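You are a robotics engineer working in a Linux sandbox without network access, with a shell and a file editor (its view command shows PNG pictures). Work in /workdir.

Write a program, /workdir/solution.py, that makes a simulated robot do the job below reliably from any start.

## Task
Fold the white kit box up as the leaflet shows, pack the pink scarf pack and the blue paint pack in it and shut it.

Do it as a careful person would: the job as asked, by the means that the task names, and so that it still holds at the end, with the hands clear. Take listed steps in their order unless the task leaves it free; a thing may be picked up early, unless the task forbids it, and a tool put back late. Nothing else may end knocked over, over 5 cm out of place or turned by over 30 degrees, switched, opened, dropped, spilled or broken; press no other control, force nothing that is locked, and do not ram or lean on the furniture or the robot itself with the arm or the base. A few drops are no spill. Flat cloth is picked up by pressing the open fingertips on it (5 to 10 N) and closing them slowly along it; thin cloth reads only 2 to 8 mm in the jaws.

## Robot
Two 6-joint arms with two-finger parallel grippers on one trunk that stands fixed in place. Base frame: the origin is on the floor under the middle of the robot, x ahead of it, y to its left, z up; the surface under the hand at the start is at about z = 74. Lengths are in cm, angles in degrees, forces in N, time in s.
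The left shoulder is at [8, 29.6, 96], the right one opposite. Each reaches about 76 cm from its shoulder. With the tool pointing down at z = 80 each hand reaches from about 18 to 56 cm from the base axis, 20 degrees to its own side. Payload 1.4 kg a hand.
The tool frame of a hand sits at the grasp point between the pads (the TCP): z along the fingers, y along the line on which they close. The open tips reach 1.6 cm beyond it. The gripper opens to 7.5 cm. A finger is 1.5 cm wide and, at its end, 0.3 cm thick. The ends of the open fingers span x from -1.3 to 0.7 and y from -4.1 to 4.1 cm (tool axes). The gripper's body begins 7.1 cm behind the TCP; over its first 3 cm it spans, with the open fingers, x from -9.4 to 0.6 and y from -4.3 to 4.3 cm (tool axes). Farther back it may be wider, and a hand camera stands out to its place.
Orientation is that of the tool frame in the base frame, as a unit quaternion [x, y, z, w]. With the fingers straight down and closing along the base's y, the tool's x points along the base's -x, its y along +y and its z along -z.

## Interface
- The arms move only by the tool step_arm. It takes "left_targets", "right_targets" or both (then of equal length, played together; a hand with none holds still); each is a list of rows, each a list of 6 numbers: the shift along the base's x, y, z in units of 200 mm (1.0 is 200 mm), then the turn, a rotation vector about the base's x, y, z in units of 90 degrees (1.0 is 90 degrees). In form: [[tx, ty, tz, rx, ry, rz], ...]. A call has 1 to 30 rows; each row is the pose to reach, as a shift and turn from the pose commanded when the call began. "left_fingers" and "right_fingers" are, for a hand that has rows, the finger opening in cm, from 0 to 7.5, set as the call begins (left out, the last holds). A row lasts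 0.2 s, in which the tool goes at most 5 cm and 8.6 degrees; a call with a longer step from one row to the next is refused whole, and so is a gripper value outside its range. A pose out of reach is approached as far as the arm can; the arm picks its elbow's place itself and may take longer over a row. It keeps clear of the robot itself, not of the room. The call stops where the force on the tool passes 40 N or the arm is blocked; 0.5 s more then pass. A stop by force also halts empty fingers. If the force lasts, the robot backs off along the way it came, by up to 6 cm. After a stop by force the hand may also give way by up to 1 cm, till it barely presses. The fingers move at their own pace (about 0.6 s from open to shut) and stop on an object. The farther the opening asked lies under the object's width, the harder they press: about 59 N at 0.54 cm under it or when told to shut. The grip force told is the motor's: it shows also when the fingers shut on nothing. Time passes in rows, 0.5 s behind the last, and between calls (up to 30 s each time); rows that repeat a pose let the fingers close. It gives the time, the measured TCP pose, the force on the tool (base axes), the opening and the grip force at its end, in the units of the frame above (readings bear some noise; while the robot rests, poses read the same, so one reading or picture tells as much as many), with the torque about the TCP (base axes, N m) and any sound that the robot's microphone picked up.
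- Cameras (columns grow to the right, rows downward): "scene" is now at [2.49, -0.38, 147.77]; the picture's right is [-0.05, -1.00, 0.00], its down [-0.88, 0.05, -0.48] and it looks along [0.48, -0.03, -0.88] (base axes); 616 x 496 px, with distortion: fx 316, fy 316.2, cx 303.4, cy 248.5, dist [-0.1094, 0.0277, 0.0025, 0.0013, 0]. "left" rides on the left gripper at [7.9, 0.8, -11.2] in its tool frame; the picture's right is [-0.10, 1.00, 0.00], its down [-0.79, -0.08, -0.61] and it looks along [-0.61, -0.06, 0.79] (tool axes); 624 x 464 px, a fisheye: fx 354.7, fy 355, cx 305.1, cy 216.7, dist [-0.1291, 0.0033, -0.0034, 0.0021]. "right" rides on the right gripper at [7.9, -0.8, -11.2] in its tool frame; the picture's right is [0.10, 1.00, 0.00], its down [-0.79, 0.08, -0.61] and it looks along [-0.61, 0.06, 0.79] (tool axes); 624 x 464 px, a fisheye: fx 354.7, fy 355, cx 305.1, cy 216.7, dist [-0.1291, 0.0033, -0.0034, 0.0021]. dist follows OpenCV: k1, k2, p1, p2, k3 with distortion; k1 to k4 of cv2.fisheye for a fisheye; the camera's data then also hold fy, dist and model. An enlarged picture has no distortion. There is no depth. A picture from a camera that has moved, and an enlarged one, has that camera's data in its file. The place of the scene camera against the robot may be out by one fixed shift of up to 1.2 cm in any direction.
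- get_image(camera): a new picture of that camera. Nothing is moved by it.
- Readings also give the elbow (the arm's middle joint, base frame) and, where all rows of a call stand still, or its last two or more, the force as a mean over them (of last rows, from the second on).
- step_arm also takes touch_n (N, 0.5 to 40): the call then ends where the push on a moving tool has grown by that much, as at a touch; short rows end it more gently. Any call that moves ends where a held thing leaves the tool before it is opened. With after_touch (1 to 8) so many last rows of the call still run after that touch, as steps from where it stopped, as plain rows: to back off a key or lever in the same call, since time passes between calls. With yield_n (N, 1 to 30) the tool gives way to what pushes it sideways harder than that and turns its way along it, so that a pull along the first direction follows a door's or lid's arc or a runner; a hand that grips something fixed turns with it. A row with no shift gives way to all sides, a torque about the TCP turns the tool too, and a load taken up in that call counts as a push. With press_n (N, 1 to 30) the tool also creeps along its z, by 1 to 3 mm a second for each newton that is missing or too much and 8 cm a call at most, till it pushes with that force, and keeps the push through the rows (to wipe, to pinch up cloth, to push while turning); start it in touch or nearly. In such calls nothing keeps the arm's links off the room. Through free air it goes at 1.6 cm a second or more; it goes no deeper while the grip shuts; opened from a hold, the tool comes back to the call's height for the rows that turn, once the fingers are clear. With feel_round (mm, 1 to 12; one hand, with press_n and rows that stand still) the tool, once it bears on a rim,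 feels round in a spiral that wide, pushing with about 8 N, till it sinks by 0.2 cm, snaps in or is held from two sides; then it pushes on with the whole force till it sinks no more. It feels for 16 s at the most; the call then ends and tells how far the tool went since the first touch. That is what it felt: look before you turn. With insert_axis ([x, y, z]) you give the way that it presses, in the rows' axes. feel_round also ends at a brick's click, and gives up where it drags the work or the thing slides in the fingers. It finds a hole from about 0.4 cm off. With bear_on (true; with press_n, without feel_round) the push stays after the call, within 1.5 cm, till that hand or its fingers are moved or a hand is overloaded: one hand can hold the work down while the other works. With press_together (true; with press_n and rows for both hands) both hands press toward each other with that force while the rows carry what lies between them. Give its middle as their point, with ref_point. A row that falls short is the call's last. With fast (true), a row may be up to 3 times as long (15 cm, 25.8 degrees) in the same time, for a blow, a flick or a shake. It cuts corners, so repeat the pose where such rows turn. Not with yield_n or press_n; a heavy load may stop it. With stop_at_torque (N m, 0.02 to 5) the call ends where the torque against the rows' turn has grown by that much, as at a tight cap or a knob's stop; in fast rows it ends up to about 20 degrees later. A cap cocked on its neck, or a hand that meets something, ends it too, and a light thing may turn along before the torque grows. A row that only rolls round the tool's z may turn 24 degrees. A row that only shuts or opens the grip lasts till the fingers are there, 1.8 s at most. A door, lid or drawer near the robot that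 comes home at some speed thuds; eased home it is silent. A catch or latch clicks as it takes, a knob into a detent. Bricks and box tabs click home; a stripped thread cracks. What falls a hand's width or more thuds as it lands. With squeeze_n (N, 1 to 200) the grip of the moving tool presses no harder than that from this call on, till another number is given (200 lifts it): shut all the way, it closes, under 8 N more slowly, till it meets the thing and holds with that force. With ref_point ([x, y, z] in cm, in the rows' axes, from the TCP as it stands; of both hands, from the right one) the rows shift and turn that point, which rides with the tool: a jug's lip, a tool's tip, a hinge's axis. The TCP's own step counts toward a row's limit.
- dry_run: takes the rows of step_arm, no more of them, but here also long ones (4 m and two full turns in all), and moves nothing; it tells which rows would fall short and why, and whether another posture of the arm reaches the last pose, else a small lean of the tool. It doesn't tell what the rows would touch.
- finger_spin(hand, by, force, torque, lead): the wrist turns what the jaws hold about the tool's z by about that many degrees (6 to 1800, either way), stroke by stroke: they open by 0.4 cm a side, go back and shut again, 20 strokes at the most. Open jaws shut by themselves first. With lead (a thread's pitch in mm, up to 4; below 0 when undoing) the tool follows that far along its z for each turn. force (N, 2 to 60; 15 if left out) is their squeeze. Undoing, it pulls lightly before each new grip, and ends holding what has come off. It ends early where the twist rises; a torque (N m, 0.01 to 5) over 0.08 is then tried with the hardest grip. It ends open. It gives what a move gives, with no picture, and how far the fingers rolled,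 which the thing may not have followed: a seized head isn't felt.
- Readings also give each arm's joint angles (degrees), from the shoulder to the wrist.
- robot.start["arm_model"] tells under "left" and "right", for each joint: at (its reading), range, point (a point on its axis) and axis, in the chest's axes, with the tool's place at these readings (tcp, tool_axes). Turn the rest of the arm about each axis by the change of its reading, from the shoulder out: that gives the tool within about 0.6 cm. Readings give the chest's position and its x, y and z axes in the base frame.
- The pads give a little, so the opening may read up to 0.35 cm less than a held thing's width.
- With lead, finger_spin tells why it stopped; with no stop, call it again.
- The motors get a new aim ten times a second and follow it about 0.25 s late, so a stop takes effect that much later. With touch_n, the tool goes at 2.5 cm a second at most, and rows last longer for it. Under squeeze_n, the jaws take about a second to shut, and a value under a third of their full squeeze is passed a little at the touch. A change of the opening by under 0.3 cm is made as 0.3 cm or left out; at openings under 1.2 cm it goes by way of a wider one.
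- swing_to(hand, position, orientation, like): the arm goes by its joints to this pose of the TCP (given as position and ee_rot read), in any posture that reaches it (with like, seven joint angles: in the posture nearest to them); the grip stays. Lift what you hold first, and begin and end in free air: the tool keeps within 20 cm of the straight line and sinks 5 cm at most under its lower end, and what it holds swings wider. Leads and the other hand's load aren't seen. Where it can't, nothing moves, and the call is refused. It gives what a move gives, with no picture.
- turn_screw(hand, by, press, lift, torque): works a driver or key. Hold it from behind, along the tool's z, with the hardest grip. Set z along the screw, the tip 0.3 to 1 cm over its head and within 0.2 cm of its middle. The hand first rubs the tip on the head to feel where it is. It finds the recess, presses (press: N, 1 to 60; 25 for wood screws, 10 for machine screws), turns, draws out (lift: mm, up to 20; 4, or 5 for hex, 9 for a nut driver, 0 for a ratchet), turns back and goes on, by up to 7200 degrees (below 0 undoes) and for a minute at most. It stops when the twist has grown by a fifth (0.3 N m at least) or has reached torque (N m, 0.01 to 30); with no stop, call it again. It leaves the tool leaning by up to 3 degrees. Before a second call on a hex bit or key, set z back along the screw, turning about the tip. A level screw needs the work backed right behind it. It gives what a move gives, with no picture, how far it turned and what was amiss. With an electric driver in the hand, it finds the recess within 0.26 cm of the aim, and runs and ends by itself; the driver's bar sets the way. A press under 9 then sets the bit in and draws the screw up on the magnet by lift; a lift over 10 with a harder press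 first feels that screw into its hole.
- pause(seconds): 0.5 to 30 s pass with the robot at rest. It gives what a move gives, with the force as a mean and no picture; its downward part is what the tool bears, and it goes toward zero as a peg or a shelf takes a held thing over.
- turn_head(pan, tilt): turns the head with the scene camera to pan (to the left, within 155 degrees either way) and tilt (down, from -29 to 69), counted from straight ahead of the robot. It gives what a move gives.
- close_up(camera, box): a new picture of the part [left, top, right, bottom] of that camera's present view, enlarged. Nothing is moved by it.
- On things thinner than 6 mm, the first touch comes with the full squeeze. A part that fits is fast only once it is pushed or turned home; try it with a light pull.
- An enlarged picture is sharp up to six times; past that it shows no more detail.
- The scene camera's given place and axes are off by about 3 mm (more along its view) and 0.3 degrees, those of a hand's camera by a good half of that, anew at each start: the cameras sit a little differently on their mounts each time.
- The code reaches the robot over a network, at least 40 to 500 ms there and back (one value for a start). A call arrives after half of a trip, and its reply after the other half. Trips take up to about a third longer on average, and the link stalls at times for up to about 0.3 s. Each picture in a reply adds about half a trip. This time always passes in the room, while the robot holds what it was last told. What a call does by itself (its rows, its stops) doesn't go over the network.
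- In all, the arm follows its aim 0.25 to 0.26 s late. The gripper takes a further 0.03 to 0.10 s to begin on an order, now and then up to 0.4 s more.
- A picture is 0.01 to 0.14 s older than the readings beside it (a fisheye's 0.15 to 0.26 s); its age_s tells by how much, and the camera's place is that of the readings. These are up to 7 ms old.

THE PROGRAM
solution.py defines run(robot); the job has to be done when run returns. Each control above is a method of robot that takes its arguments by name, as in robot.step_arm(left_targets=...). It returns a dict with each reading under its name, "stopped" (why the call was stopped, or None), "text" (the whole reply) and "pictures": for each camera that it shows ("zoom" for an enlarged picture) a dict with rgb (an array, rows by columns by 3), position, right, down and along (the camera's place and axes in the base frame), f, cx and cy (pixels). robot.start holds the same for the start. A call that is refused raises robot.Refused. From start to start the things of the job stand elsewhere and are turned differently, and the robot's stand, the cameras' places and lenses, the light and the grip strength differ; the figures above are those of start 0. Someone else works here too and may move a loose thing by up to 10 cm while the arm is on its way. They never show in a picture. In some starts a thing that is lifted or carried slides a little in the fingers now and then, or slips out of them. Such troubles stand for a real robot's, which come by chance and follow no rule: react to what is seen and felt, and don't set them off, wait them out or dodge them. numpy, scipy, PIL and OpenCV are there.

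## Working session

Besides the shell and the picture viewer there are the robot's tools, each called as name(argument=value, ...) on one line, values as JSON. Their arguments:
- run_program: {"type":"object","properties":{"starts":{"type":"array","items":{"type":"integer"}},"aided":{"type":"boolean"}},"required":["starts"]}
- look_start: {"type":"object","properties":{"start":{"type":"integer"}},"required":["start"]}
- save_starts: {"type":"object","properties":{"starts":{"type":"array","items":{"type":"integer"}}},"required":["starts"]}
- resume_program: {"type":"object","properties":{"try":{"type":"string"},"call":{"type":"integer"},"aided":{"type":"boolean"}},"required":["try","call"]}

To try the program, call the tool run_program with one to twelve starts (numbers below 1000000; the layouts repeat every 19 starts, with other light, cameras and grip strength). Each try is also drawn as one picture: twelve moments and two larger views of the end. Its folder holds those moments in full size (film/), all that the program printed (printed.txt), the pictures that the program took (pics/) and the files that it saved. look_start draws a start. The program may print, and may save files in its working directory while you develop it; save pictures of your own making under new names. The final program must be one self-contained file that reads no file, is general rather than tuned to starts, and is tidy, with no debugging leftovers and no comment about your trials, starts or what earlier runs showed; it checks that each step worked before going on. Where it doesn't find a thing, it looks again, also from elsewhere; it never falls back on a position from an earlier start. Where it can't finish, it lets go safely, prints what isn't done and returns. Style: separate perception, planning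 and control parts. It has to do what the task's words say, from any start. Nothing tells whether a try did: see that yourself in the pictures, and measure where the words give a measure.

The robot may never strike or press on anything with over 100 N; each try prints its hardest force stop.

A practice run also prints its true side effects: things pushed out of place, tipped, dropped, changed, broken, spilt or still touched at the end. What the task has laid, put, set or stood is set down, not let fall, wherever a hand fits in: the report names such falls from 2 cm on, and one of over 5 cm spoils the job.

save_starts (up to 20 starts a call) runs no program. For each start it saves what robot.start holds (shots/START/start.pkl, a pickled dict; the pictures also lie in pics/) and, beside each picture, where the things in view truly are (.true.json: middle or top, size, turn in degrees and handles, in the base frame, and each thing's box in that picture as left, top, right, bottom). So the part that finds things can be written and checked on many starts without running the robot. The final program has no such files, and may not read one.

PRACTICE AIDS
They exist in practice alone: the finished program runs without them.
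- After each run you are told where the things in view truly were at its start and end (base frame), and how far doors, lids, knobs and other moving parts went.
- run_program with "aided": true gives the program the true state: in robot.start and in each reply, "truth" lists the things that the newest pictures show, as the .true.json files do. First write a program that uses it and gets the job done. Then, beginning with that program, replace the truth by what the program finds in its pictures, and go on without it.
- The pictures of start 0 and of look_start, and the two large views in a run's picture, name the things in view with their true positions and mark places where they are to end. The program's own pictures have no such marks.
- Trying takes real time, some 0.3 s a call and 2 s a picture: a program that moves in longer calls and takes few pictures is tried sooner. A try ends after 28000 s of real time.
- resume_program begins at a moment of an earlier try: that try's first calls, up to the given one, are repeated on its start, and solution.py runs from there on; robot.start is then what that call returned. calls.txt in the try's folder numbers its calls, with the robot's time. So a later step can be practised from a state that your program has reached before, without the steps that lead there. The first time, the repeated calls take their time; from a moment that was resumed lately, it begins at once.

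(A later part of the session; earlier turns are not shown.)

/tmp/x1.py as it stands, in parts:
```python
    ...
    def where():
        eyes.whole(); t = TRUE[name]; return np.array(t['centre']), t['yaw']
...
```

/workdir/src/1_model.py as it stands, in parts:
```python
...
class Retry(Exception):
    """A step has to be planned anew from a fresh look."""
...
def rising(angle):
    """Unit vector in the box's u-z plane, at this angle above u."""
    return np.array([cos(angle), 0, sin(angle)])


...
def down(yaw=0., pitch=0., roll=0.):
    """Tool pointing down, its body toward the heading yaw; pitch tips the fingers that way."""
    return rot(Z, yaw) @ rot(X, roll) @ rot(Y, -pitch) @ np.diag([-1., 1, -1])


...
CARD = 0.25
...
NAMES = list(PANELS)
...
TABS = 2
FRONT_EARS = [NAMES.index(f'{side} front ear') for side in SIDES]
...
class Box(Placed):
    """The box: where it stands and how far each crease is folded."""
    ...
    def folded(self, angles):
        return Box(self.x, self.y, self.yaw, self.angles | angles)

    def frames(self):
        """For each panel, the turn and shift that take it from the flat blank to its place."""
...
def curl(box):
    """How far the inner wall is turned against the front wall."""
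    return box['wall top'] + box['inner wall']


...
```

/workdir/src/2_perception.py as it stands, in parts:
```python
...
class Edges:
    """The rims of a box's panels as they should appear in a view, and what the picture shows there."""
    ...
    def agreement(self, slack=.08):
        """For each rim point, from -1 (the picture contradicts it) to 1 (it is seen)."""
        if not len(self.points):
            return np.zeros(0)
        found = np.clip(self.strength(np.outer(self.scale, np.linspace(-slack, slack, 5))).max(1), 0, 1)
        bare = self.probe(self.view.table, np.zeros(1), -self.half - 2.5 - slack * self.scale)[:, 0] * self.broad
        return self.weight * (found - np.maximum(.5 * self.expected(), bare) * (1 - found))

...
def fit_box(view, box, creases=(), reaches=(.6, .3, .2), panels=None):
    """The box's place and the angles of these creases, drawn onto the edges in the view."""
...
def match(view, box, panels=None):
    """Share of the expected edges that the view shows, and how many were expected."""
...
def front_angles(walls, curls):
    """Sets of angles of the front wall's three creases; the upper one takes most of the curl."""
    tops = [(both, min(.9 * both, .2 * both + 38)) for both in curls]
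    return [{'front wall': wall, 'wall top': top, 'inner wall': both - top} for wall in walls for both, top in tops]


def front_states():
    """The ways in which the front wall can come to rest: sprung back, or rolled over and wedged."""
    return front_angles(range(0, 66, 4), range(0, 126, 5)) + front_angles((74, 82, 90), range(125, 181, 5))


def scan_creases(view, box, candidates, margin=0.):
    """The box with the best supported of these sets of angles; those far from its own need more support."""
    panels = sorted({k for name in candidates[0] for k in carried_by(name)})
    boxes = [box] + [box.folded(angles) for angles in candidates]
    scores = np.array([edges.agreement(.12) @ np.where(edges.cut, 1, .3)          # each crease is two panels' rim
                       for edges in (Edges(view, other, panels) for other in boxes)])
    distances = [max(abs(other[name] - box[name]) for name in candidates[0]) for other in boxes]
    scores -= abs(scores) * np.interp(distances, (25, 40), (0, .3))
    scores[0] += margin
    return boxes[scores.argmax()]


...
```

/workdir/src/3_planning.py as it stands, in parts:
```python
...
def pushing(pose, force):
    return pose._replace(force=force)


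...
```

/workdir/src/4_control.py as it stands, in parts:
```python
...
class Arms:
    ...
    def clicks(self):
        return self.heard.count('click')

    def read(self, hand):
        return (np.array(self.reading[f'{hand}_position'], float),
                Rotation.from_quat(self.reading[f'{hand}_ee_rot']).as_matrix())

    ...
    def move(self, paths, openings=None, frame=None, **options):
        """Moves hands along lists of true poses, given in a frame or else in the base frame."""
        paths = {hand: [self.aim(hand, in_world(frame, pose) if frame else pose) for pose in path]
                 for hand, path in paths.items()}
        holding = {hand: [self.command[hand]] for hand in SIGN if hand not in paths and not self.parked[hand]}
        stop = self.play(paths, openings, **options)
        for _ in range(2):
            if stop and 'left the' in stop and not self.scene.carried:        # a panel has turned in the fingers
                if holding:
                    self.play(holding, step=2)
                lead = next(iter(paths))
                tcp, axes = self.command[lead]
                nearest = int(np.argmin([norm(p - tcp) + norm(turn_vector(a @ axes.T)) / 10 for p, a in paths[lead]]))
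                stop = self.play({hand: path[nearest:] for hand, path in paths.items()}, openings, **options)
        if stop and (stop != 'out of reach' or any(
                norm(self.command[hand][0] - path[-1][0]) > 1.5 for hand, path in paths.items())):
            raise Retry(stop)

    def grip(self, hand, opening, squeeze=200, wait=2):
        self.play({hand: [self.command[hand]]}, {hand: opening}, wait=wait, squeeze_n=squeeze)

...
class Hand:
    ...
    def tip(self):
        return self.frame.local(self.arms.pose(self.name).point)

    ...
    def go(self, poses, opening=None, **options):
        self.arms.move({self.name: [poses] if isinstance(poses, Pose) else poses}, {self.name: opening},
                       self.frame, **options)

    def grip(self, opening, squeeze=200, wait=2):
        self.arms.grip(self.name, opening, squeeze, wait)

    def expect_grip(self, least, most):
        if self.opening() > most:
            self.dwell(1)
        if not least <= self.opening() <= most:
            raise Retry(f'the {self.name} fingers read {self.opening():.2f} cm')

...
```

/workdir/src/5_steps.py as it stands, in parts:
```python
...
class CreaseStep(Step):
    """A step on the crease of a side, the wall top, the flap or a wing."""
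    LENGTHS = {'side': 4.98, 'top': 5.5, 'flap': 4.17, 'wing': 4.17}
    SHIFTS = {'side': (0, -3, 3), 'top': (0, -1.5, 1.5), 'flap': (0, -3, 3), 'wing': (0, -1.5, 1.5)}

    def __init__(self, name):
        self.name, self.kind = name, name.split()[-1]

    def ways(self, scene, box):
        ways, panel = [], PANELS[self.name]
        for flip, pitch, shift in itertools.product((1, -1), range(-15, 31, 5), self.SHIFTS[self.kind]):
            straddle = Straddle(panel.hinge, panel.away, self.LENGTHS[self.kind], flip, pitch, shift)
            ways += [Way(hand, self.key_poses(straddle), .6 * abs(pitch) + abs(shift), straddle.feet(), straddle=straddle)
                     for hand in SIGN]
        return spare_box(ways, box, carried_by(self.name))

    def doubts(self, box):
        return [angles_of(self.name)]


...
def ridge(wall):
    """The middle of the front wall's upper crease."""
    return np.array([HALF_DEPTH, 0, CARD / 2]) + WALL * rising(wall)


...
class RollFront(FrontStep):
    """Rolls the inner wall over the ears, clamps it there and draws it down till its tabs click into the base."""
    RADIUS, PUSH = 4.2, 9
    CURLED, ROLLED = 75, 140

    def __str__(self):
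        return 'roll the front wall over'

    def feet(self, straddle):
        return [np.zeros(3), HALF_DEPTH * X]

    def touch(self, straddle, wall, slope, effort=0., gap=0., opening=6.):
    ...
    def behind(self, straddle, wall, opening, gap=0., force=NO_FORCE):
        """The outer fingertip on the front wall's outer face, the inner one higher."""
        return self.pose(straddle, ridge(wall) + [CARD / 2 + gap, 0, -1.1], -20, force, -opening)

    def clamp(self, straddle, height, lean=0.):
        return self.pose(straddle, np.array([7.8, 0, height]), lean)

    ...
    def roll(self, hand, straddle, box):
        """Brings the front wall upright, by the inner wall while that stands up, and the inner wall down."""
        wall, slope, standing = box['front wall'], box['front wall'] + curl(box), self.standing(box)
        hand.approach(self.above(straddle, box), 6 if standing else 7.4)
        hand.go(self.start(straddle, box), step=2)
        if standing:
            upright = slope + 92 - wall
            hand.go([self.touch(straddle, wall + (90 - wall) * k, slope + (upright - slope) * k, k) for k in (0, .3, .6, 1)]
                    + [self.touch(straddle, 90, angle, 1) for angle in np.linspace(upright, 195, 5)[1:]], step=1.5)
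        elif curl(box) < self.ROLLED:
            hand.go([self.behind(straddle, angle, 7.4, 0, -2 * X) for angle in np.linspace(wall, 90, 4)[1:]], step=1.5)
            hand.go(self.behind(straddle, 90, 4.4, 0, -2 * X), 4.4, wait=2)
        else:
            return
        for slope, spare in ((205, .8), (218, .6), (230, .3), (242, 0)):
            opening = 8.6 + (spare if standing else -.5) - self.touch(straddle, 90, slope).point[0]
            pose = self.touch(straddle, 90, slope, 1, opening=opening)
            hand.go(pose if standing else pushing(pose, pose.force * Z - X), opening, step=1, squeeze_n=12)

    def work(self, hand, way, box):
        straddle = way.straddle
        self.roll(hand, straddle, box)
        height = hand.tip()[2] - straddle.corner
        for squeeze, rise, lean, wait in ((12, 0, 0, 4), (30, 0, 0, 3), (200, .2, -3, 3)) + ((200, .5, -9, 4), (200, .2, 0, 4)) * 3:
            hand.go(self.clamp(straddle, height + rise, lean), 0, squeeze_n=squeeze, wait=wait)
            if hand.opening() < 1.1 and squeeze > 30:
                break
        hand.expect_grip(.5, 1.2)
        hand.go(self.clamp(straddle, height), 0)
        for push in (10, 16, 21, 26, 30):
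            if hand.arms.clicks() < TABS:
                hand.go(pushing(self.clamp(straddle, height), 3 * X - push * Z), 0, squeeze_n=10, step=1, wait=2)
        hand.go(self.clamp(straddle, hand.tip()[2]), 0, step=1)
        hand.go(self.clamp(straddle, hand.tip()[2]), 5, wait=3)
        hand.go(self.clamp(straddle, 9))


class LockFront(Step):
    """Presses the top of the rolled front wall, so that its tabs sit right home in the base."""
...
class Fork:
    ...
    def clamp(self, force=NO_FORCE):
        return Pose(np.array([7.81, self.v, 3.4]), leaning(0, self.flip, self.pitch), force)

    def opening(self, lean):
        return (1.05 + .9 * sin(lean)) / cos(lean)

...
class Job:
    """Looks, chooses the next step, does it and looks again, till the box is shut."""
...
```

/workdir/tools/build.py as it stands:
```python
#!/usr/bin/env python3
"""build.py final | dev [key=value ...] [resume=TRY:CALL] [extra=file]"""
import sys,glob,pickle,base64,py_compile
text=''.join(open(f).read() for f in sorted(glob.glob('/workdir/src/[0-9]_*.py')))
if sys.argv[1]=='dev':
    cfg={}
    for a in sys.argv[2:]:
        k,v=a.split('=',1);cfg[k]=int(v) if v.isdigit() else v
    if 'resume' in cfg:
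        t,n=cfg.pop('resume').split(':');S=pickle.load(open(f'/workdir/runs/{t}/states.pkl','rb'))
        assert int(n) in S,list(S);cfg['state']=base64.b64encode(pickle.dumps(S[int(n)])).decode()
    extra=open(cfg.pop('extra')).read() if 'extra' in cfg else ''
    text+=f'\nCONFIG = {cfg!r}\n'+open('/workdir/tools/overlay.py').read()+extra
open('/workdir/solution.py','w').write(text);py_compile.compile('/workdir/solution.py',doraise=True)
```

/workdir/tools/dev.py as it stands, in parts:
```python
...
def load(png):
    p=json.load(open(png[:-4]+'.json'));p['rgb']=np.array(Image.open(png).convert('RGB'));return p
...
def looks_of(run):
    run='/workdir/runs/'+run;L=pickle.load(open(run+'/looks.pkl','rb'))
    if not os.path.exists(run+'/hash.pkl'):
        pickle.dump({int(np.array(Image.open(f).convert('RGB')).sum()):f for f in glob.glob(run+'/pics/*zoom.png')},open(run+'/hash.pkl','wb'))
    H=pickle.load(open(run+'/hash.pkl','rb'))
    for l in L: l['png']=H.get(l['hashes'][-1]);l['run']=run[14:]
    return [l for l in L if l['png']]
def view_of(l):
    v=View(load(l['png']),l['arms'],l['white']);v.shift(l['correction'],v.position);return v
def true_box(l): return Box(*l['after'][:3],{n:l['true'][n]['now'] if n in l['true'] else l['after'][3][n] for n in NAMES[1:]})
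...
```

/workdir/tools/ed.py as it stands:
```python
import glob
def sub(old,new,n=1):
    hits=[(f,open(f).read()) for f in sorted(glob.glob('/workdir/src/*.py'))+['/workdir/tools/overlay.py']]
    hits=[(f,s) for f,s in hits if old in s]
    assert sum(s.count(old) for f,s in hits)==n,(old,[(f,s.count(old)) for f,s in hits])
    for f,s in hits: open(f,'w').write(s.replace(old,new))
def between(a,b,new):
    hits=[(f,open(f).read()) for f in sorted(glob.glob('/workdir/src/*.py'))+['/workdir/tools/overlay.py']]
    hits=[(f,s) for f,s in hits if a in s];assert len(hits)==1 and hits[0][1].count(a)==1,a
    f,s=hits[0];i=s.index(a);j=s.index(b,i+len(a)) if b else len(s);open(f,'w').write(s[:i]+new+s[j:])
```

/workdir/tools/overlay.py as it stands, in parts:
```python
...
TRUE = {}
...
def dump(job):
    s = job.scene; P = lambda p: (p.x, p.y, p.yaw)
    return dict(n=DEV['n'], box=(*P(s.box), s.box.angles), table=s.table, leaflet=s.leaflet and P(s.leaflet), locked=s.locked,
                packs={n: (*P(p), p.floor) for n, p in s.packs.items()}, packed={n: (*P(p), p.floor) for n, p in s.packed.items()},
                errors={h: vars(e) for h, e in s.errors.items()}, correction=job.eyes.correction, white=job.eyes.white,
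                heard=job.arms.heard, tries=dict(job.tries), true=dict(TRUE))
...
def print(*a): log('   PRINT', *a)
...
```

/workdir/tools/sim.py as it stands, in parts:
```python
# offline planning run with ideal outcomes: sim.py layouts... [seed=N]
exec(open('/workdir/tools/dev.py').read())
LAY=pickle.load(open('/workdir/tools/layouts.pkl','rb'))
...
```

View /tmp/m.png

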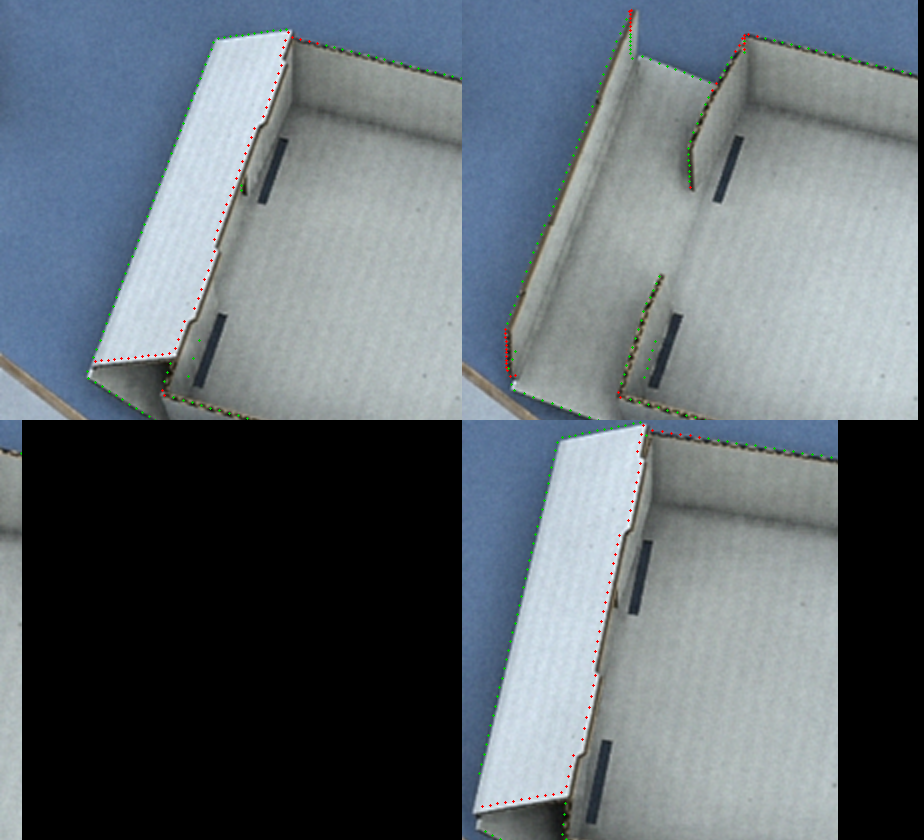

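```bash
cd /workdir && python3 tools/lg.py 098_start45 t 533 | cut -c1-150 | sed -n 5,30p; python3 tools/lg.py 098_start45 t 446 | cut -c1-150 | sed -n 5,16p; python3 tools/lg.py 098_start32 | grep -n "roll front"
```

```text
 [538] l (5.5 2.0 9.3)(12.4 2.0 6.8) F (2 3 -0) box (-0.1 -0.5 0.1) 0 
 [539] l (5.4 1.6 5.5)(12.4 1.6 3.0) F (-1 1 1) box (-0.1 -0.5 0.1) 0 
 [540] l (1.4 1.7 6.9)(8.3 1.7 4.3) F (3 3 1) box (-0.1 -0.5 0.1) 0 FW=85 LFE=89 RFE=89 RS=85
 [541] l (4.6 1.8 5.3)(9.2 1.8 3.7) F (4 -0 -0) box (-0.2 -0.5 0.1) 0 FW=70 IW=103 LFE=86 RFE=87 WT=5
 [542] l (4.2 1.8 3.7)(9.1 1.8 3.8) F (3 4 9) box (-0.2 -0.5 0.1) 0 FW=78 IW=98 LFE=90 LS=88 RFE=88 RS=87 WT=21
 [543] l (4.2 1.8 3.1)(9.0 1.8 3.1) F (4 6 6) box (-0.2 -0.5 0.1) 0 RS=89 WT=26
 [544] l (4.2 1.6 1.5)(8.6 1.7 1.5) F (-3 -4 1) box (-0.2 -0.5 0.1) 0 FW=83 IW=92 LS=89 WT=42
 [545] l (4.7 1.6 0.7)(8.4 1.6 0.7) F (-4 -5 1) box (-0.2 -0.5 0.1) 0 FW=86 IW=94 WT=49
 [546] l (6.1 1.7 0.3)(8.3 1.7 0.3) F (4 7 1) box (-0.2 -0.5 0.1) 0 FW=89 IW=104 WT=59
 [547] l (7.3 1.7 0.3)(8.2 1.7 0.3) F (-2 -3 0) box (-0.2 -0.5 0.1) 0 IW=111 WT=70
 [548] l (7.3 1.7 0.3)(8.2 1.7 0.3) F (-4 -4 -2) box (-0.2 -0.5 0.1) 0 
 [549] l (7.3 1.8 0.3)(8.1 1.8 0.3) F (2 4 0) box (-0.2 -0.5 0.1) 0 
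 [550] l (7.5 1.6 0.2)(8.4 1.6 0.2) F (-2 1 8) box (-0.2 -0.5 0.1) 0 
 [551] l (7.5 1.6 0.1)(8.4 1.6 0.1) F (-3 -2 14) box (-0.2 -0.5 0.1) 0 
 [552] l (7.6 1.6 0.1)(8.4 1.6 0.1) F (-2 2 18) box (-0.2 -0.5 0.1) 0 
 [553] l (7.6 1.6 0.1)(8.4 1.6 0.1) F (-3 0 24) box (-0.2 -0.5 0.1) 0 
 [554] l (7.6 1.6 0.0)(8.5 1.6 0.0) F (-2 2 27) box (-0.2 -0.5 0.1) 0 
 [555] l (7.3 1.7 0.3)(8.1 1.7 0.3) F (-1 -1 1) box (-0.2 -0.5 0.1) 0 
 [556] l (5.1 1.8 0.3)(10.1 1.8 0.2) F (-2 -0 0) box (-0.2 -0.5 0.1) 0 IW=93 WT=59
 [557] l (5.1 1.8 8.5)(10.1 1.8 8.4) F (-1 -0 -2) box (-0.2 -0.5 0.1) 0 FW=52 IW=66 LFE=86 LS=84 RFE=85 RS=87 WT=25
 [558] l (42.7 15.7 22.2)(47.4 17.3 22.2) F (3 -2 3) box (-0.2 -0.5 0.1) 0 
 [559] r (-2.0 2.2 8.1)w0.00 F (-2 3 -2) box (-0.2 -0.5 0.1) 0 
 [560] r (-27.3 -6.9 22.3)w0.00 F (1 1 -2) box (-0.2 -0.5 0.1) 0 
[561] 691s =: at (30.2 -10.0 72.0) err (-0.4 0.3 -0.0) FW=48/51 WT=57/25 IW=39/65 RFE=92/85 LFE=91/86
 [451] l (11.6 1.9 12.6)(17.3 1.9 10.9) F (0 4 -0) box (-0.1 -0.5 0.1) 0 
 [452] l (11.6 1.5 8.9)(17.3 1.5 7.2) F (0 -1 2) box (-0.1 -0.5 0.1) 0 
 [453] l (5.8 1.6 2.7)(11.8 1.6 3.1) F (2 -1 3) box (-0.1 -0.5 0.1) 0 FW=17 IW=40 LFE=82 WT=79
 [454] l (6.9 1.6 1.8)(12.0 1.6 2.3) F (2 -2 2) box (-0.1 -0.5 0.1) 0 FW=7 IW=43 WT=84
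 [455] l (8.1 1.7 1.2)(12.7 1.7 1.8) F (1 -2 3) box (-0.1 -0.5 0.1) 0 FW=-0 WT=76
 [456] l (9.6 2.1 0.5)(13.4 2.0 1.1) F (5 7 4) box (-0.1 -0.5 0.1) 0 FW=2 IW=35 WT=63
 [457] l (10.7 2.2 0.5)(13.5 2.2 0.9) F (2 6 1) box (-0.1 -0.5 0.1) 0 FW=4 WT=61
 [458] l (12.6 2.2 1.1)w0.27 F (10 9 3) box (-0.3 -0.5 0.1) 0 FW=7 IW=22 WT=73
 [459] l (12.6 2.2 1.1)w0.24 F (7 -2 3) box (-0.3 -0.5 0.1) 0 
 [460] l (12.6 2.2 1.0)w0.24 F (7 -1 2) box (-0.3 -0.5 0.1) 0 FW=5
 PRINT roll the front wall over: the left fingers read 0.24 cm; looking again
 [461] l (12.9 2.1 1.2)w0.24 F (-1 -7 -0) box (-0.3 -0.5 0.1) 0 FW=7 IW=20
24:407 roll front wall over L e24 c0 f1 p0 | hold (-4 2) e17 c12  heard: click, click => FW=90 RS=89 LS=89
```

```bash
cd /workdir && export OMP_NUM_THREADS=1; ls runs | tr '\n' ' ' | cut -c1-1500; cat > /tmp/d.py <<'E'
exec(open('/workdir/tools/dev.py').read())
N=['front wall','wall top','inner wall']
L=[]
for r in sorted(os.listdir('/workdir/runs')):
    if os.path.exists(f'/workdir/runs/{r}/looks.pkl') and r>'080':
        L+=[l for l in looks_of(r) if not l['locked'] and l['doubts'] and 'wall top' in l['doubts'][0][0] and len(l['doubts'][0])>200 and all(n in l['true'] for n in N)]
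print(len(L))
def edge(b): return b.frames()[1][0]*0+np.r_[ridge(b[N[0]]),ridge(b[N[0]])+.8*rising(b[N[0]]+b[N[1]])+4.7*rising(b[N[0]]+curl(b))]
V={'old':front_states(),'fine':front_angles(range(0,66,3),np.arange(0,126,2.5))+front_angles((74,82,90),range(125,181,5))}
E={k:[] for k in V}
for l in L:
    v=view_of(l);tb=true_box(l);b=Box(*l['after'][:3],dict(l['after'][3],**{n:l['before'][3].get(n,0) for n in N}))
    if match(v,tb)[0]<.3: continue
    row=[]
    for k,c in V.items():
        e=fit_box(v,scan_creases(v,b,c),N,(.4,.3,.2));E[k].append(abs(edge(e)-edge(tb)).max());row.append([round(e[N[0]]),round(curl(e))])
    if max(E[k][-1] for k in V)>.7: print(l['run'],l['n'],'true',round(tb[N[0]]),round(curl(tb)),row,[round(E[k][-1],1) for k in V])
for k in V: print(k,len(E[k]),np.percentile(E[k],[50,80,95]))
E
python3 /tmp/d.py
```

```text
002_start13 003_start13 004_start13 005_start13 006_start13 007_start13 008_start13 009_start13 010_start13 011_start13 012_start13 013_start13 014_start13 014_start16 015_start13 016_start13 017_start13 018_start13 019_start13 020_start13 021_start13 022_start13 022_start16 023_start16 024_start16 025_start16 026_start16 027_start16 028_start16 029_start16 030_start16 031_start16 032_start16 033_start16 034_start16 035_start16 036_start16 037_start16 038_start16 039_start16 040_start16 041_start16 042_start16 043_start16 044_start16 045_start16 046_start16 047_start16 048_start16 049_start16 050_start16 051_start16 052_start16 053_start16 054_start16 055_start16 056_start16 057_start16 058_start16 059_start16 060_start16 061_start16 062_start16 063_start13 063_start16 064_start16 065_start16 066_start13 066_start16 067_start16 068_start16 069_start16 070_start16 071_start16 072_start16 073_start16 074_start16 075_start16 076_start16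 077_start16 078_start16 079_start16 080_start16 081_start16 082_start16 083_start0 083_start1 083_start2 083_start3 084_start1 085_start1 086_start1 087_start1 088_start1 089_start1 090_start1 091_start0 091_start1 091_start2 091_start3 092_start0 093_start2 093_start5 093_start8 093_start9 094_start23 094_start25 094_start26 094_start29 094_start30 094_start31 095_start23 096_start23 097_start23 098_start32 098_start33 098_start34 098_start35 098_start36 098_start37 098_start42 098_start45 099_start45 
75Traceback (most recent call last):
  File "/tmp/d.py", line 16, in <module>
    e=fit_box(v,scan_creases(v,b,c),N,(.4,.3,.2));E[k].append(abs(edge(e)-edge(tb)).max());row.append([round(e[N[0]]),round(curl(e))])
                                                                  ~~~~^^^
  File "/tmp/d.py", line 8, in edge
    def edge(b): return b.frames()[1][0]*0+np.r_[ridge(b[N[0]]),ridge(b[N[0]])+.8*rising(b[N[0]]+b[N[1]])+4.7*rising(b[N[0]]+curl(b))]
                        ~~~~~~~~~~~~~~~~~~^~~~~~~~~~~~~~~~~~~~~~~~~~~~~~~~~~~~~~~~~~~~~~~~~~~~~~~~~~~~~~~~~~~~~~~~~~~~~~~~~~~~~~~~~~~~
ValueError: operands could not be broadcast together with shapes (3,) (6,) 
```

```bash
cd /workdir && export OMP_NUM_THREADS=1; sed -i 's/b.frames()\[1\]\[0\]\*0+//' /tmp/d.py && time python3 /tmp/d.py; du -sh runs; df -h /workdir | tail -1
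```

```text
75
092_start0 406 true 51 48 [[51, 50], [36, 72]] [np.float64(0.2), np.float64(1.1)]
093_start5 390 true 51 46 [[52, 45], [34, 73]] [np.float64(0.2), np.float64(1.3)]
093_start8 368 true 51 44 [[23, 84], [23, 84]] [np.float64(2.2), np.float64(2.2)]
094_start23 396 true 51 48 [[36, 73], [36, 72]] [np.float64(1.2), np.float64(1.1)]
094_start23 406 true 51 48 [[36, 73], [36, 73]] [np.float64(1.1), np.float64(1.1)]
098_start32 406 true 51 51 [[37, 74], [37, 74]] [np.float64(1.1), np.float64(1.1)]
098_start33 500 true 90 179 [[91, 140], [91, 140]] [np.float64(2.9), np.float64(2.9)]
098_start42 412 true 50 48 [[51, 49], [35, 74]] [np.float64(0.2), np.float64(1.2)]
098_start45 445 true 52 90 [[54, 91], [54, 50]] [np.float64(0.3), np.float64(2.5)]
098_start45 519 true 46 89 [[14, 83], [14, 83]] [np.float64(4.6), np.float64(4.6)]
098_start45 629 true 52 104 [[50, 48], [50, 49]] [np.float64(3.4), np.float64(3.4)]
old 75 [0.19 0.35 1.49]
fine 75 [0.21 0.45 2.3 ]
2.9G	runs
/dev/vda        252G  4.3G   77G   6% /
real	6m12.794s
user	6m0.689s
sys	0m0.263s
```

```bash
cd /workdir && export OMP_NUM_THREADS=1; cat > /tmp/d.py <<'E'
exec(open('/workdir/tools/dev.py').read())
N=['front wall','wall top','inner wall']
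L=[]
for r in sorted(os.listdir('/workdir/runs')):
    if os.path.exists(f'/workdir/runs/{r}/looks.pkl') and r>'080':
        L+=[l for l in looks_of(r) if not l['locked'] and l['doubts'] and 'wall top' in l['doubts'][0][0] and len(l['doubts'][0])>200 and all(n in l['true'] for n in N)]
C=front_states();D=[];P=[NAMES.index(n) for n in N+list(map(lambda k:NAMES[k],FRONT_EARS))]
for l in L[int(sys.argv[1])::2]:
    v=view_of(l);tb=true_box(l);b=Box(*l['after'][:3],dict(l['after'][3],**{n:l['before'][3].get(n,0) for n in N}))
    S=[]
    for c in [{}]+C:
        e=Edges(v,b.folded(c),P);S.append([np.bincount(e.panel,e.agreement(s)*np.where(e.cut,1,.3),len(NAMES))[P] if len(e.points) else np.zeros(5) for s in (.12,.22)])
    D.append(dict(run=l['run'],n=l['n'],true=[tb[n] for n in N],before=[b[n] for n in N],S=np.array(S),m=match(v,tb)))
pickle.dump(D,open(f'/tmp/front{sys.argv[1]}.pkl','wb'))
E
python3 /tmp/d.py 0 & python3 /tmp/d.py 1; wait; cat > /tmp/d2.py <<'E'
exec(open('/workdir/tools/dev.py').read())
N=['front wall','wall top','inner wall']
D=sum([pickle.load(open(f'/tmp/front{k}.pkl','rb')) for k in (0,1)],[]);C=np.array([[c[n] for n in N] for c in front_states()])
def edge(a): return np.r_[ridge(a[0]),ridge(a[0])+.8*rising(a[0]+a[1])+4.7*rising(sum(a))]
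def ev(name,f,show=False):
    E=[]
    for d in D:
        A=np.r_[[d['before']],C];k=f(d['S'],A).argmax();e=abs(edge(A[k])-edge(d['true'])).max();E.append(e)
        if show and e>.9: print('  ',d['run'],d['n'],np.round(d['before']),np.round(d['true']),A[k].round(),round(e,1),np.round(d['m'],2))
    print(name,(np.array(E)>.9).sum(),np.percentile(E,[50,80,90]))
def mk(sl,we,fw,far):
    def f(S,A):
        s=(S@np.array([1,1,1,we,we]))@np.array(sl);d=abs(A-A[0])
        return s-abs(s)*np.maximum(np.interp(d.max(1),(25,40),(0,far)),np.interp(d[:,0],(6,14),(0,fw)))
    return f
for sl in ((1,0),(0,1),(.5,.5)):
    for we in (0,1):
        for fw,far in ((0,.3),(.25,.3),(.25,.1)): ev(f'{sl} ears{we} fw{fw} far{far}',mk(sl,we,fw,far))
ev('x',mk((.5,.5),1,.25,.1),True)
E
python3 /tmp/d2.py
```

```text
(1, 0) ears0 fw0 far0.3 9 [0.34 0.48 1.  ]
(1, 0) ears0 fw0.25 far0.3 5 [0.34 0.45 0.56]
(1, 0) ears0 fw0.25 far0.1 5 [0.34 0.45 0.56]
(1, 0) ears1 fw0 far0.3 10 [0.34 0.5  1.18]
(1, 0) ears1 fw0.25 far0.3 5 [0.34 0.45 0.56]
(1, 0) ears1 fw0.25 far0.1 5 [0.34 0.45 0.56]
(0, 1) ears0 fw0 far0.3 14 [0.44 0.9  1.15]
(0, 1) ears0 fw0.25 far0.3 11 [0.44 0.66 1.06]
(0, 1) ears0 fw0.25 far0.1 11 [0.43 0.65 1.06]
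(0, 1) ears1 fw0 far0.3 17 [0.44 1.04 1.22]
(0, 1) ears1 fw0.25 far0.3 12 [0.44 0.74 1.07]
(0, 1) ears1 fw0.25 far0.1 13 [0.44 0.85 1.1 ]
(0.5, 0.5) ears0 fw0 far0.3 11 [0.37 0.6  1.05]
(0.5, 0.5) ears0 fw0.25 far0.3 7 [0.36 0.47 0.79]
(0.5, 0.5) ears0 fw0.25 far0.1 7 [0.36 0.47 0.81]
(0.5, 0.5) ears1 fw0 far0.3 13 [0.37 0.65 1.18]
(0.5, 0.5) ears1 fw0.25 far0.3 8 [0.37 0.48 0.88]
(0.5, 0.5) ears1 fw0.25 far0.1 7 [0.36 0.47 0.81]
   088_start1 901 [ 7. 47.  8.] [ 9. 16. 36.] [ 0. 45.  5.] 1.0 [  0.88 429.  ]
   094_start23 396 [48. 38.  4.] [51. 41.  7.] [40. 52. 18.] 0.9 [  0.83 424.  ]
   098_start33 500 [90 90 90] [ 90.  77. 102.] [90. 66. 74.] 2.9 [  0.93 396.  ]
   098_start45 561 [90 90 90] [51. 25. 65.] [48. 45.  5.] 3.0 [  0.73 455.  ]
   098_start45 629 [90 90 90] [52. 21. 82.] [52. 40.  4.] 3.4 [  0.75 460.  ]
   094_start23 406 [36. 52. 21.] [51. 41.  7.] [36. 52. 21.] 1.2 [  0.81 422.  ]
   098_start45 519 [14. 55. 29.] [46. 56. 32.] [14. 55. 29.] 4.6 [  0.88 215.  ]
x 7 [0.36 0.47 0.81]
```

```bash
cd /workdir && cat > /tmp/e.py <<'E'
exec(open('/workdir/tools/ed.py').read())
sub('''    return front_angles(range(0, 66, 4), range(0, 126, 5)) + front_angles((74, 82, 90), range(125, 181, 5))''',
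'''    return sum((front_angles([wall], range(2 * wall - 23, 181, 5)) for wall in (74, 82, 90)),
               front_angles(range(0, 66, 4), range(0, 126, 5)))''')
sub('''    distances = [max(abs(other[name] - box[name]) for name in candidates[0]) for other in boxes]''',
'''    distances = [max(abs(other[name] - box[name]) * (3 if name == 'front wall' else 1) for name in candidates[0])
                 for other in boxes]''')
sub('CURLED, ROLLED = 75, 140','''CURLED, ROLLED = 98, 140
    SPRUNG = front_angles([51], [92])[0]         # where it comes to rest if it is let go on the way''')
sub("[CARD / 2 + gap, 0, -1.1], -20, force, -opening)","[CARD / 2 + gap, 0, -1.1], -28, force, -opening)")
sub('''        for slope, spare in ((205, .8)''','''        hand.eyes.scene.box = box.folded(self.SPRUNG)
        for slope, spare in ((205, .8)''')
sub("height = hand.tip()[2] - straddle.corner\n","height = max(hand.tip()[2] - straddle.corner, 1.4)\n")
sub('''        hand.go(self.clamp(straddle, 9))
''','''        hand.go(self.clamp(straddle, 9))
        if hand.arms.clicks() < TABS:
            raise Retry('the tabs have not clicked')
''')
sub('''        for _ in range(2):
            if stop and 'left the' in stop and not self.scene.carried:        # a panel has turned in the fingers
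''','''        for again in (False, True):
            turned = stop and 'left the' in stop and not self.scene.carried        # a panel has turned in the fingers
            if turned or stop and 'force' in stop and not again:                   # or a fingertip has snagged for a moment
''')
E
python3 /tmp/e.py; python3 tools/build.py dev resume=098_start45:446 steps=2 cheat=1 tail=1 extra=/tmp/x3.py 2>&1 | tail -1; cat > /tmp/x3.py <<'E'
_p3 = Job.prepare
def prepare3(self):
    _p3(self); s = self.scene
    s.box = s.box.folded({n: TRUE[n]['now'] for n in ('front wall', 'wall top', 'inner wall')})
Job.prepare = prepare3
E
python3 tools/build.py dev resume=098_start45:446 steps=2 tail=1 extra=/tmp/x3.py
```

```text
FileNotFoundError: [Errno 2] No such file or directory: '/tmp/x3.py'
```

resume_program(try="098_start45", call=446, aided=true)

```text
start 45: the program ran to its end; ended at 917 s after 44 calls; force stops 1, the hardest at 40 N; side effects: none; picture: runs/100_start45/film.png
truly, at the start (base frame, cm): white kit box middle [36.0, -9.8, 74.1], turned 112.0 degrees; pink scarf pack middle [51.8, 14.3, 75.0], turned 13.0 degrees; white kit box inside top [35.9, -9.9, 74.3], turned 112.0 degrees; blue paint pack middle [72.9, 7.3, 74.9], turned -24.0 degrees; white kit box right front ear middle [41.8, 4.6, 74.1], turned to -0.0 degrees (shut 90.0, open 0.0); white kit box back wall middle [26.1, -13.9, 74.1], turned to -0.0 degrees (shut 90.0, open 0.0); white kit box right back ear middle [21.9, -3.5, 74.1], turned to 0.0 degrees (shut 90.0, open 0.0); white kit box right side middle [31.8, 0.6, 74.1], turned to 0.0 degrees (shut 90.0, open 0.0); white kit box lid middle [16.6, -17.7, 74.1], turned to 0.0 degrees (shut 90.0, open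 0.0); white kit box right lid wing middle [12.5, -8.4, 74.1], turned to 0.0 degrees (shut 90.0, open 0.0); white kit box left back ear middle [30.4, -24.2, 74.1], turned to 0.0 degrees (shut 90.0, open 0.0); white kit box left side middle [40.3, -20.2, 74.1], turned to -0.0 degrees (shut 90.0, open 0.0); white kit box left lid wing middle [20.2, -27.3, 74.1], turned to 0.0 degrees (shut 90.0, open 0.0); white kit box front wall middle [46.0, -5.8, 74.1], turned to -0.0 degrees (shut 90.0, open 0.0); white kit box wall top middle [48.6, -4.7, 74.1], turned to -0.0 degrees (shut 90.0, open 0.0); white kit box inner wall middle [51.3, -3.6, 74.1], turned to -0.0 degrees (shut 90.0, open 0.0)
truly, at the end (base frame, cm): white kit box middle [33.4, -7.5, 74.1], turned 156.0 degrees; pink scarf pack middle [51.8, 14.3, 75.0], turned 13.0 degrees; white kit box inside top [33.3, -7.6, 74.3], turned 156.0 degrees; blue paint pack middle [72.9, 7.3, 74.9], turned -24.0 degrees; white kit box lid flap middle [20.8, -35.4, 74.1], turned to 0.0 degrees (shut 90.0, open 0.0); white kit box left lid wing middle [33.9, -31.0, 74.2], turned to 0.2 degrees (shut 90.0, open 0.0); white kit box lid middle [24.8, -26.6, 74.2], turned to -0.1 degrees (shut 90.0, open 0.0); white kit box left back ear middle [35.4, -17.2, 76.7], turned to 86.2 degrees (shut 90.0, open 0.0); white kit box right lid wing middle [15.4, -22.7, 74.2], turned to 1.0 degrees (shut 90.0, open 0.0); white kit box back wall middle [29.0, -17.3, 74.2], turned to 0.1 degrees (shut 90.0, open 0.0); white kit box right back ear middle [24.8, -12.3, 76.7], turned to 87.3 degrees (shut 90.0, open 0.0); kit box leaflet middle [60.0, -30.3, 87.3], turned -129.0 degrees; white kit box left side middle [41.3, -11.1, 76.7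], turned to 89.1 degrees (shut 90.0, open 0.0); white kit box right side middle [25.5, -3.9, 76.7], turned to 89.1 degrees (shut 90.0, open 0.0); white kit box right front ear middle [31.4, 2.0, 76.7], turned to 89.6 degrees (shut 90.0, open 0.0); white kit box wall top middle [36.6, -0.3, 79.3], turned to 88.6 degrees (shut 90.0, open 0.0)
truly, parts that move: white kit box right front ear turns from 90 (shut) to 0 (open) degrees: -0 at the start, -0 to 93.2 on the way, 89.6 at the end; white kit box back wall turns from 90 (shut) to 0 (open) degrees: -0 at the start, -0 to 0.2 on the way, 0.1 at the end; white kit box right back ear turns from 90 (shut) to 0 (open) degrees: 0 at the start, 0 to 87.8 on the way, 87.3 at the end; white kit box right side turns from 90 (shut) to 0 (open) degrees: 0 at the start, 0 to 90.5 on the way, 89.1 at the end; white kit box lid turns from 90 (shut) to 0 (open) degrees: 0 at the start, -0.2 to 0 on the way, -0.1 at the end; white kit box right lid wing turns from 90 (shut) to 0 (open) degrees: 0 at the start, 0 to 1 on the way, 1 at the end; white kit box left back ear turns from 90 (shut) to 0 (open) degrees: 0 at the start, 0 to 86.5 on the way, 86.2 at the end; white kit box left side turns from 90 (shut) to 0 (open) degrees: -0 at the start, -0 to 90.6 on the way, 89.1 at the end
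h
```

```bash
cd /workdir && python3 tools/lg.py 100 | cut -c1-200; sed -n '/> roll/,$p' runs/100_start45/log.txt | cut -c1-140 | sed -n 5,26p
```

```text
== 100_start45
=> @(33 -8 66) FW=52 WT=46/56 IW=4/34 RS=87 RFE=93/89 RBE=88 LS=84 LFE=92/86 LBE=86
448 roll front wall over L e20 c0 f1 p0 | hold (-2 2) e18 c6  heard: click, click => FW=90 RFE=90 LS=92/89 LFE=90
476 press front wall's tabs home R e19 c0 => !! dev stop. Not done: pack the pink scarf pack, pack the blue paint pac
      [453] l (8.7 2.1 12.0)(14.7 2.1 11.2) F (1 6 -2) box (-0.1 -0.5 0.1) 0 
      [454] l (8.7 1.9 8.3)(14.7 1.8 7.5) F (0 1 1) box (-0.1 -0.5 0.1) 0 
      [455] l (4.2 2.0 2.8)(10.2 2.0 3.0) F (0 -1 2) box (-0.1 -0.5 0.1) 0 FW=87 IW=50 LFE=89 LS=88 WT=80
      [456] l (4.9 2.0 2.1)(10.0 2.1 2.3) F (-1 -0 4) box (-0.1 -0.5 0.1) 0 IW=56 RS=89 WT=85
      [457] l (5.6 2.1 1.5)(10.3 2.1 1.8) F (1 7 4) box (-0.1 -0.5 0.1) 0 FW=88 IW=59 WT=93
      [458] l (6.3 2.1 1.3)(10.1 2.1 1.5) F (-2 6 3) box (-0.1 -0.5 0.1) 0 IW=66 WT=94
      [459] l (6.6 2.0 1.4)(9.5 2.0 1.5) F (-7 -6 3) box (0.1 -0.5 0.1) 0 
      [460] l (6.4 2.1 1.4)(8.6 2.1 1.4) F (-1 -1 -2) box (0.3 -0.6 0.1) 0 IW=68 WT=93
      [461] l (6.9 2.0 1.6)(8.4 2.1 1.6) F (-2 -7 -2) box (0.3 -0.6 0.1) 0 FW=90 IW=97 WT=73
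      [462] l (7.6 2.0 1.6)(8.4 2.0 1.6) F (-2 -5 -0) box (0.3 -0.6 0.1) 0 IW=109 WT=71
      [463] l (7.5 2.1 1.5)(8.4 2.1 1.5) F (4 6 0) box (0.3 -0.6 0.1) 0 
      [464] l (7.8 2.0 1.4)(8.8 2.0 1.5) F (-0 2 9) box (0.3 -0.6 0.1) 0 IW=107 WT=73
      [465] l (7.9 2.0 1.4)(8.8 2.0 1.4) F (-1 2 13) box (0.3 -0.6 0.1) 0 IW=102 WT=78
   [466] !! heard: click, click
      [466] l (7.9 1.9 0.4)(8.8 1.9 0.4) F (-1 0 15) box (0.3 -0.6 0.1) 0 IW=99 WT=82
      [467] l (7.5 2.0 0.5)(8.4 2.0 0.5) F (2 -2 -1) box (0.3 -0.6 0.1) 0 
      [468] l (5.2 2.2 0.5)(10.2 2.2 0.6) F (1 -0 0) box (0.3 -0.6 0.1) 0 
      [469] l (5.3 2.2 9.0)(10.3 2.2 9.0) F (0 2 -1) box (0.3 -0.6 0.1) 0 
      [470] l (37.0 21.9 22.9)(41.6 23.9 22.9) F (1 -2 1) box (0.3 -0.6 0.1) 0 
      [471] r (-2.4 2.2 8.3)w0.00 F (1 -0 -3) box (0.3 -0.6 0.1) 0 
      [472] r (-29.8 -8.3 22.2)w0.00 F (2 -0 -1) box (0.3 -0.6 0.1) 0 
[475] 56s    =: at (32.9 -7.2 65.7) err (-0.5 0.3 -0.3) FW=90/90 WT=90/81 IW=90/98 RFE=90/90 LS=92/89 LFE=90/90
```

```bash
cd /workdir && sed -i 's/straddle.corner, 1.4)/straddle.corner, 1.8)/' src/5_steps.py && python3 tools/build.py dev resume=098_start45:630 steps=2 tail=1 extra=/tmp/x3.py
```

```text
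(no output)
```

resume_program(try="098_start45", call=630, aided=true)

```text
start 45: the program ran to its end; ended at 1295 s after 74 calls; force stops 0; side effects: none; picture: runs/101_start45/film.png
truly, at the start (base frame, cm): white kit box middle [36.0, -9.8, 74.1], turned 112.0 degrees; pink scarf pack middle [51.8, 14.3, 75.0], turned 13.0 degrees; white kit box inside top [35.9, -9.9, 74.3], turned 112.0 degrees; blue paint pack middle [72.9, 7.3, 74.9], turned -24.0 degrees; white kit box right front ear middle [41.8, 4.6, 74.1], turned to -0.0 degrees (shut 90.0, open 0.0); white kit box back wall middle [26.1, -13.9, 74.1], turned to -0.0 degrees (shut 90.0, open 0.0); white kit box right back ear middle [21.9, -3.5, 74.1], turned to 0.0 degrees (shut 90.0, open 0.0); white kit box right side middle [31.8, 0.6, 74.1], turned to 0.0 degrees (shut 90.0, open 0.0); white kit box lid middle [16.6, -17.7, 74.1], turned to 0.0 degrees (shut 90.0, open 0.0); white kit box right lid wing middle [12.5, -8.4, 74.1], turned to 0.0 degrees (shut 90.0, open 0.0); white kit box left back ear middle [30.4, -24.2, 74.1], turned to 0.0 degrees (shut 90.0, open 0.0); white kit box left side middle [40.3, -20.2, 74.1], turned to -0.0 degrees (shut 90.0, open 0.0); white kit box left lid wing middle [20.2, -27.3, 74.1], turned to 0.0 degrees (shut 90.0, open 0.0); white kit box front wall middle [46.0, -5.8, 74.1], turned to -0.0 degrees (shut 90.0, open 0.0); white kit box wall top middle [48.6, -4.7, 74.1], turned to -0.0 degrees (shut 90.0, open 0.0); white kit box inner wall middle [51.3, -3.6, 74.1], turned to -0.0 degrees (shut 90.0, open 0.0)
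truly, at the end (base frame, cm): white kit box middle [31.0, -9.4, 74.1], turned 161.0 degrees; pink scarf pack middle [51.8, 14.3, 75.0], turned 13.0 degrees; white kit box inside top [31.0, -9.6, 74.3], turned 161.0 degrees; blue paint pack middle [72.9, 7.3, 74.9], turned -24.0 degrees; white kit box lid flap middle [21.1, -38.4, 74.2], turned to 0.0 degrees (shut 90.0, open 0.0); white kit box left lid wing middle [33.8, -32.8, 74.2], turned to 0.2 degrees (shut 90.0, open 0.0); white kit box lid middle [24.3, -29.2, 74.2], turned to -0.1 degrees (shut 90.0, open 0.0); white kit box left back ear middle [34.2, -19.0, 77.0], turned to 85.7 degrees (shut 90.0, open 0.0); white kit box right lid wing middle [14.5, -26.3, 74.2], turned to 0.7 degrees (shut 90.0, open 0.0); white kit box back wall middle [27.6, -19.6, 74.2], turned to 0.1 degrees (shut 90.0, open 0.0); white kit box right back ear middle [22.8, -15.0, 76.9], turned to 86.8 degrees (shut 90.0, open 0.0); white kit box left side middle [39.5, -12.3, 76.7], turned to 83.7 degrees (shut 90.0, open 0.0); kit box leaflet middle [60.0, -30.3, 87.3], turned -129.0 degrees; white kit box right side middle [22.7, -6.6, 76.7], turned to 86.6 degrees (shut 90.0, open 0.0); white kit box wall top middle [34.7, 1.4, 78.5], turned to 28.9 degrees (shut 90.0, open 0.0); white kit box left front ear middle [39.3, -3.7, 77.0], turned to 86.0 degrees (shut 90.0, open 0.0)
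truly, parts that move: white kit box right front ear turns from 90 (shut) to 0 (open) degrees: -0 at the start, -0 to 133.2 on the way, 84.7 at the end; white kit box back wall turns from 90 (shut) to 0 (open) degrees: -0 at the start, -1.6 to 0.5 on the way, 0.1 at the end; white kit box right back ear turns from 90 (shut) to 0 (open) degrees: 0 at the start, 0 to 87.5 on the way, 86.8 at the end; white kit box right side turns from 90 (shut) to 0 (open) degrees: 0 at the start, 0 to 92 on the way, 86.6 at the end; white kit box lid turns from 90 (shut) to 0 (open) degrees: 0 at the start, -0.5 to 0.1 on the way, -0.1 at the end; white kit box right lid wing turns from 90 (shut) to 0 (open) degrees: 0 at the start, 0 to 1 on the way, 0.7 at the end; white kit box left back ear turns from 90 (shut) to 0 (open) degrees: 0 at the start, 0 to 86.3 on the way, 85.7 at the end; white kit box left side turns from 90 (shut) to 0 (open) degrees: -0 at the start, -0 to 89.8 on the way, 83.7 at the end
i
```

```bash
cd /workdir && python3 tools/lg.py 101 | cut -c1-200; sed -n '/> roll/,$p' runs/101_start45/log.txt | cut -c1-140 | sed -n 5,22p
```

```text
== 101_start45
=> @(30 -9 72) FW=52 WT=44/21 RS=87 RFE=93/85 RBE=87 LS=87/84 LFE=92/86 LBE=86
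632 roll front wall over L e22 c0 f1 p0 | hold (-2 2) e16 c6 !! the tabs have not clicked => WT=60/29
665 roll front wall over L e22 c6 f1 p0 | hold (-2 2) e17 c6 !STOP[677] the held thing left the tool; t !! the tabs have not clicked => WT=60/29 !! dev stop. Not done: roll the front wall over, press 
      [637] l (5.5 1.8 10.7)(12.0 1.8 7.2) F (1 8 -1) box (-0.2 -0.5 0.1) 0 
      [638] l (5.4 1.6 6.8)(11.9 1.6 3.2) F (0 1 1) box (-0.2 -0.5 0.1) 0 
      [639] l (1.5 1.8 7.9)(8.1 1.9 4.3) F (5 6 0) box (-0.2 -0.5 0.1) 0 FW=88 LFE=89 RFE=89
      [640] l (3.4 1.8 6.8)(8.4 1.8 4.1) F (-0 -7 -0) box (-0.2 -0.5 0.1) 0 FW=84
      [641] l (4.4 1.7 1.7)(8.3 1.7 1.7) F (-4 -6 -2) box (-0.2 -0.5 0.1) 0 FW=87 IW=104 LS=87 WT=37
      [642] l (4.9 1.7 1.4)(8.2 1.7 1.4) F (-0 -0 2) box (-0.2 -0.5 0.1) 0 IW=111
      [643] l (5.2 1.7 1.1)(8.2 1.7 1.1) F (1 1 1) box (-0.2 -0.5 0.1) 0 FW=89 IW=114 WT=39
      [644] l (5.7 1.7 0.8)(8.1 1.7 0.8) F (-3 -3 -1) box (-0.2 -0.5 0.1) 0 IW=118 WT=42
      [645] l (7.1 1.9 1.0)(8.2 1.9 1.0) F (0 1 0) box (-0.2 -0.5 0.1) 0 FW=90 IW=122 WT=55
      [646] l (7.3 1.9 1.1)(8.1 1.9 1.1) F (-0 1 0) box (-0.2 -0.5 0.1) 0 WT=58
      [647] l (7.2 1.9 1.1)(8.1 1.9 1.1) F (-5 -3 -0) box (-0.2 -0.5 0.1) 0 
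      [648] l (7.3 1.9 1.0)(8.2 1.9 1.0) F (4 10 -0) box (-0.2 -0.5 0.2) -1 
      [649] l (7.5 1.7 0.9)(8.4 1.7 1.0) F (-5 -3 7) box (-0.2 -0.5 0.1) -1 IW=120
      [650] l (7.5 1.7 0.9)(8.4 1.7 0.9) F (-3 0 12) box (-0.2 -0.5 0.1) -1 
      [651] l (7.5 1.7 0.8)(8.4 1.7 0.9) F (-3 -1 17) box (-0.2 -0.5 0.1) -1 WT=60
      [652] l (7.5 1.7 0.8)(8.4 1.7 0.8) F (-3 -0 22) box (-0.2 -0.5 0.1) -1 
      [653] l (7.6 1.8 0.7)(8.4 1.8 0.7) F (-4 -0 26) box (-0.2 -0.5 0.1) -1 
      [654] l (7.2 1.8 1.0)(8.1 1.8 1.0) F (2 3 1) box (-0.2 -0.5 0.1) -1 
```

```bash
cd /workdir && cat > /tmp/e.py <<'E'
exec(open('/workdir/tools/ed.py').read())
between('''    def work(self, hand, way, box):
        straddle = way.straddle
        self.roll(''','class LockFront','''    def draw_down(self, hand, straddle, height):
        """Clamps the rolled wall at this height, rocking it till the tabs are over their slots, and pulls it down."""
        for squeeze, rise, lean, wait in ((12, 0, 0, 4), (30, 0, 0, 3), (200, .2, -3, 3)) + ((200, .5, -9, 4), (200, .2, 0, 4)) * 3:
            hand.go(self.clamp(straddle, height + rise, lean), 0, squeeze_n=squeeze, wait=wait)
            if hand.opening() < 1.1 and squeeze > 30:
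                break
        hand.expect_grip(.5, 1.2)
        hand.go(self.clamp(straddle, height), 0)
        for push in (10, 16, 21, 26, 30):
            if hand.arms.clicks() < TABS:
                hand.go(pushing(self.clamp(straddle, height), 3 * X - push * Z), 0, squeeze_n=10, step=1, wait=2)
        hand.go(self.clamp(straddle, hand.tip()[2]), 0, step=1)

    def work(self, hand, way, box):
        straddle = way.straddle
        self.roll(hand, straddle, box)
        self.draw_down(hand, straddle, max(hand.tip()[2] - straddle.corner, 1.8))
        if hand.arms.clicks() < TABS:
            hand.grip(1.7)
            hand.go(self.clamp(straddle, 3.4), step=1)
            self.draw_down(hand, straddle, 3.2)
        hand.go(self.clamp(straddle, hand.tip()[2]), 5, wait=3)
        hand.go(self.clamp(straddle, 9))
        if hand.arms.clicks() < TABS:
            raise Retry('the tabs have not clicked')


''')
E
python3 /tmp/e.py; python3 tools/build.py dev resume=098_start45:630 steps=2 tail=1 extra=/tmp/x3.py
```

```text
(no output)
```

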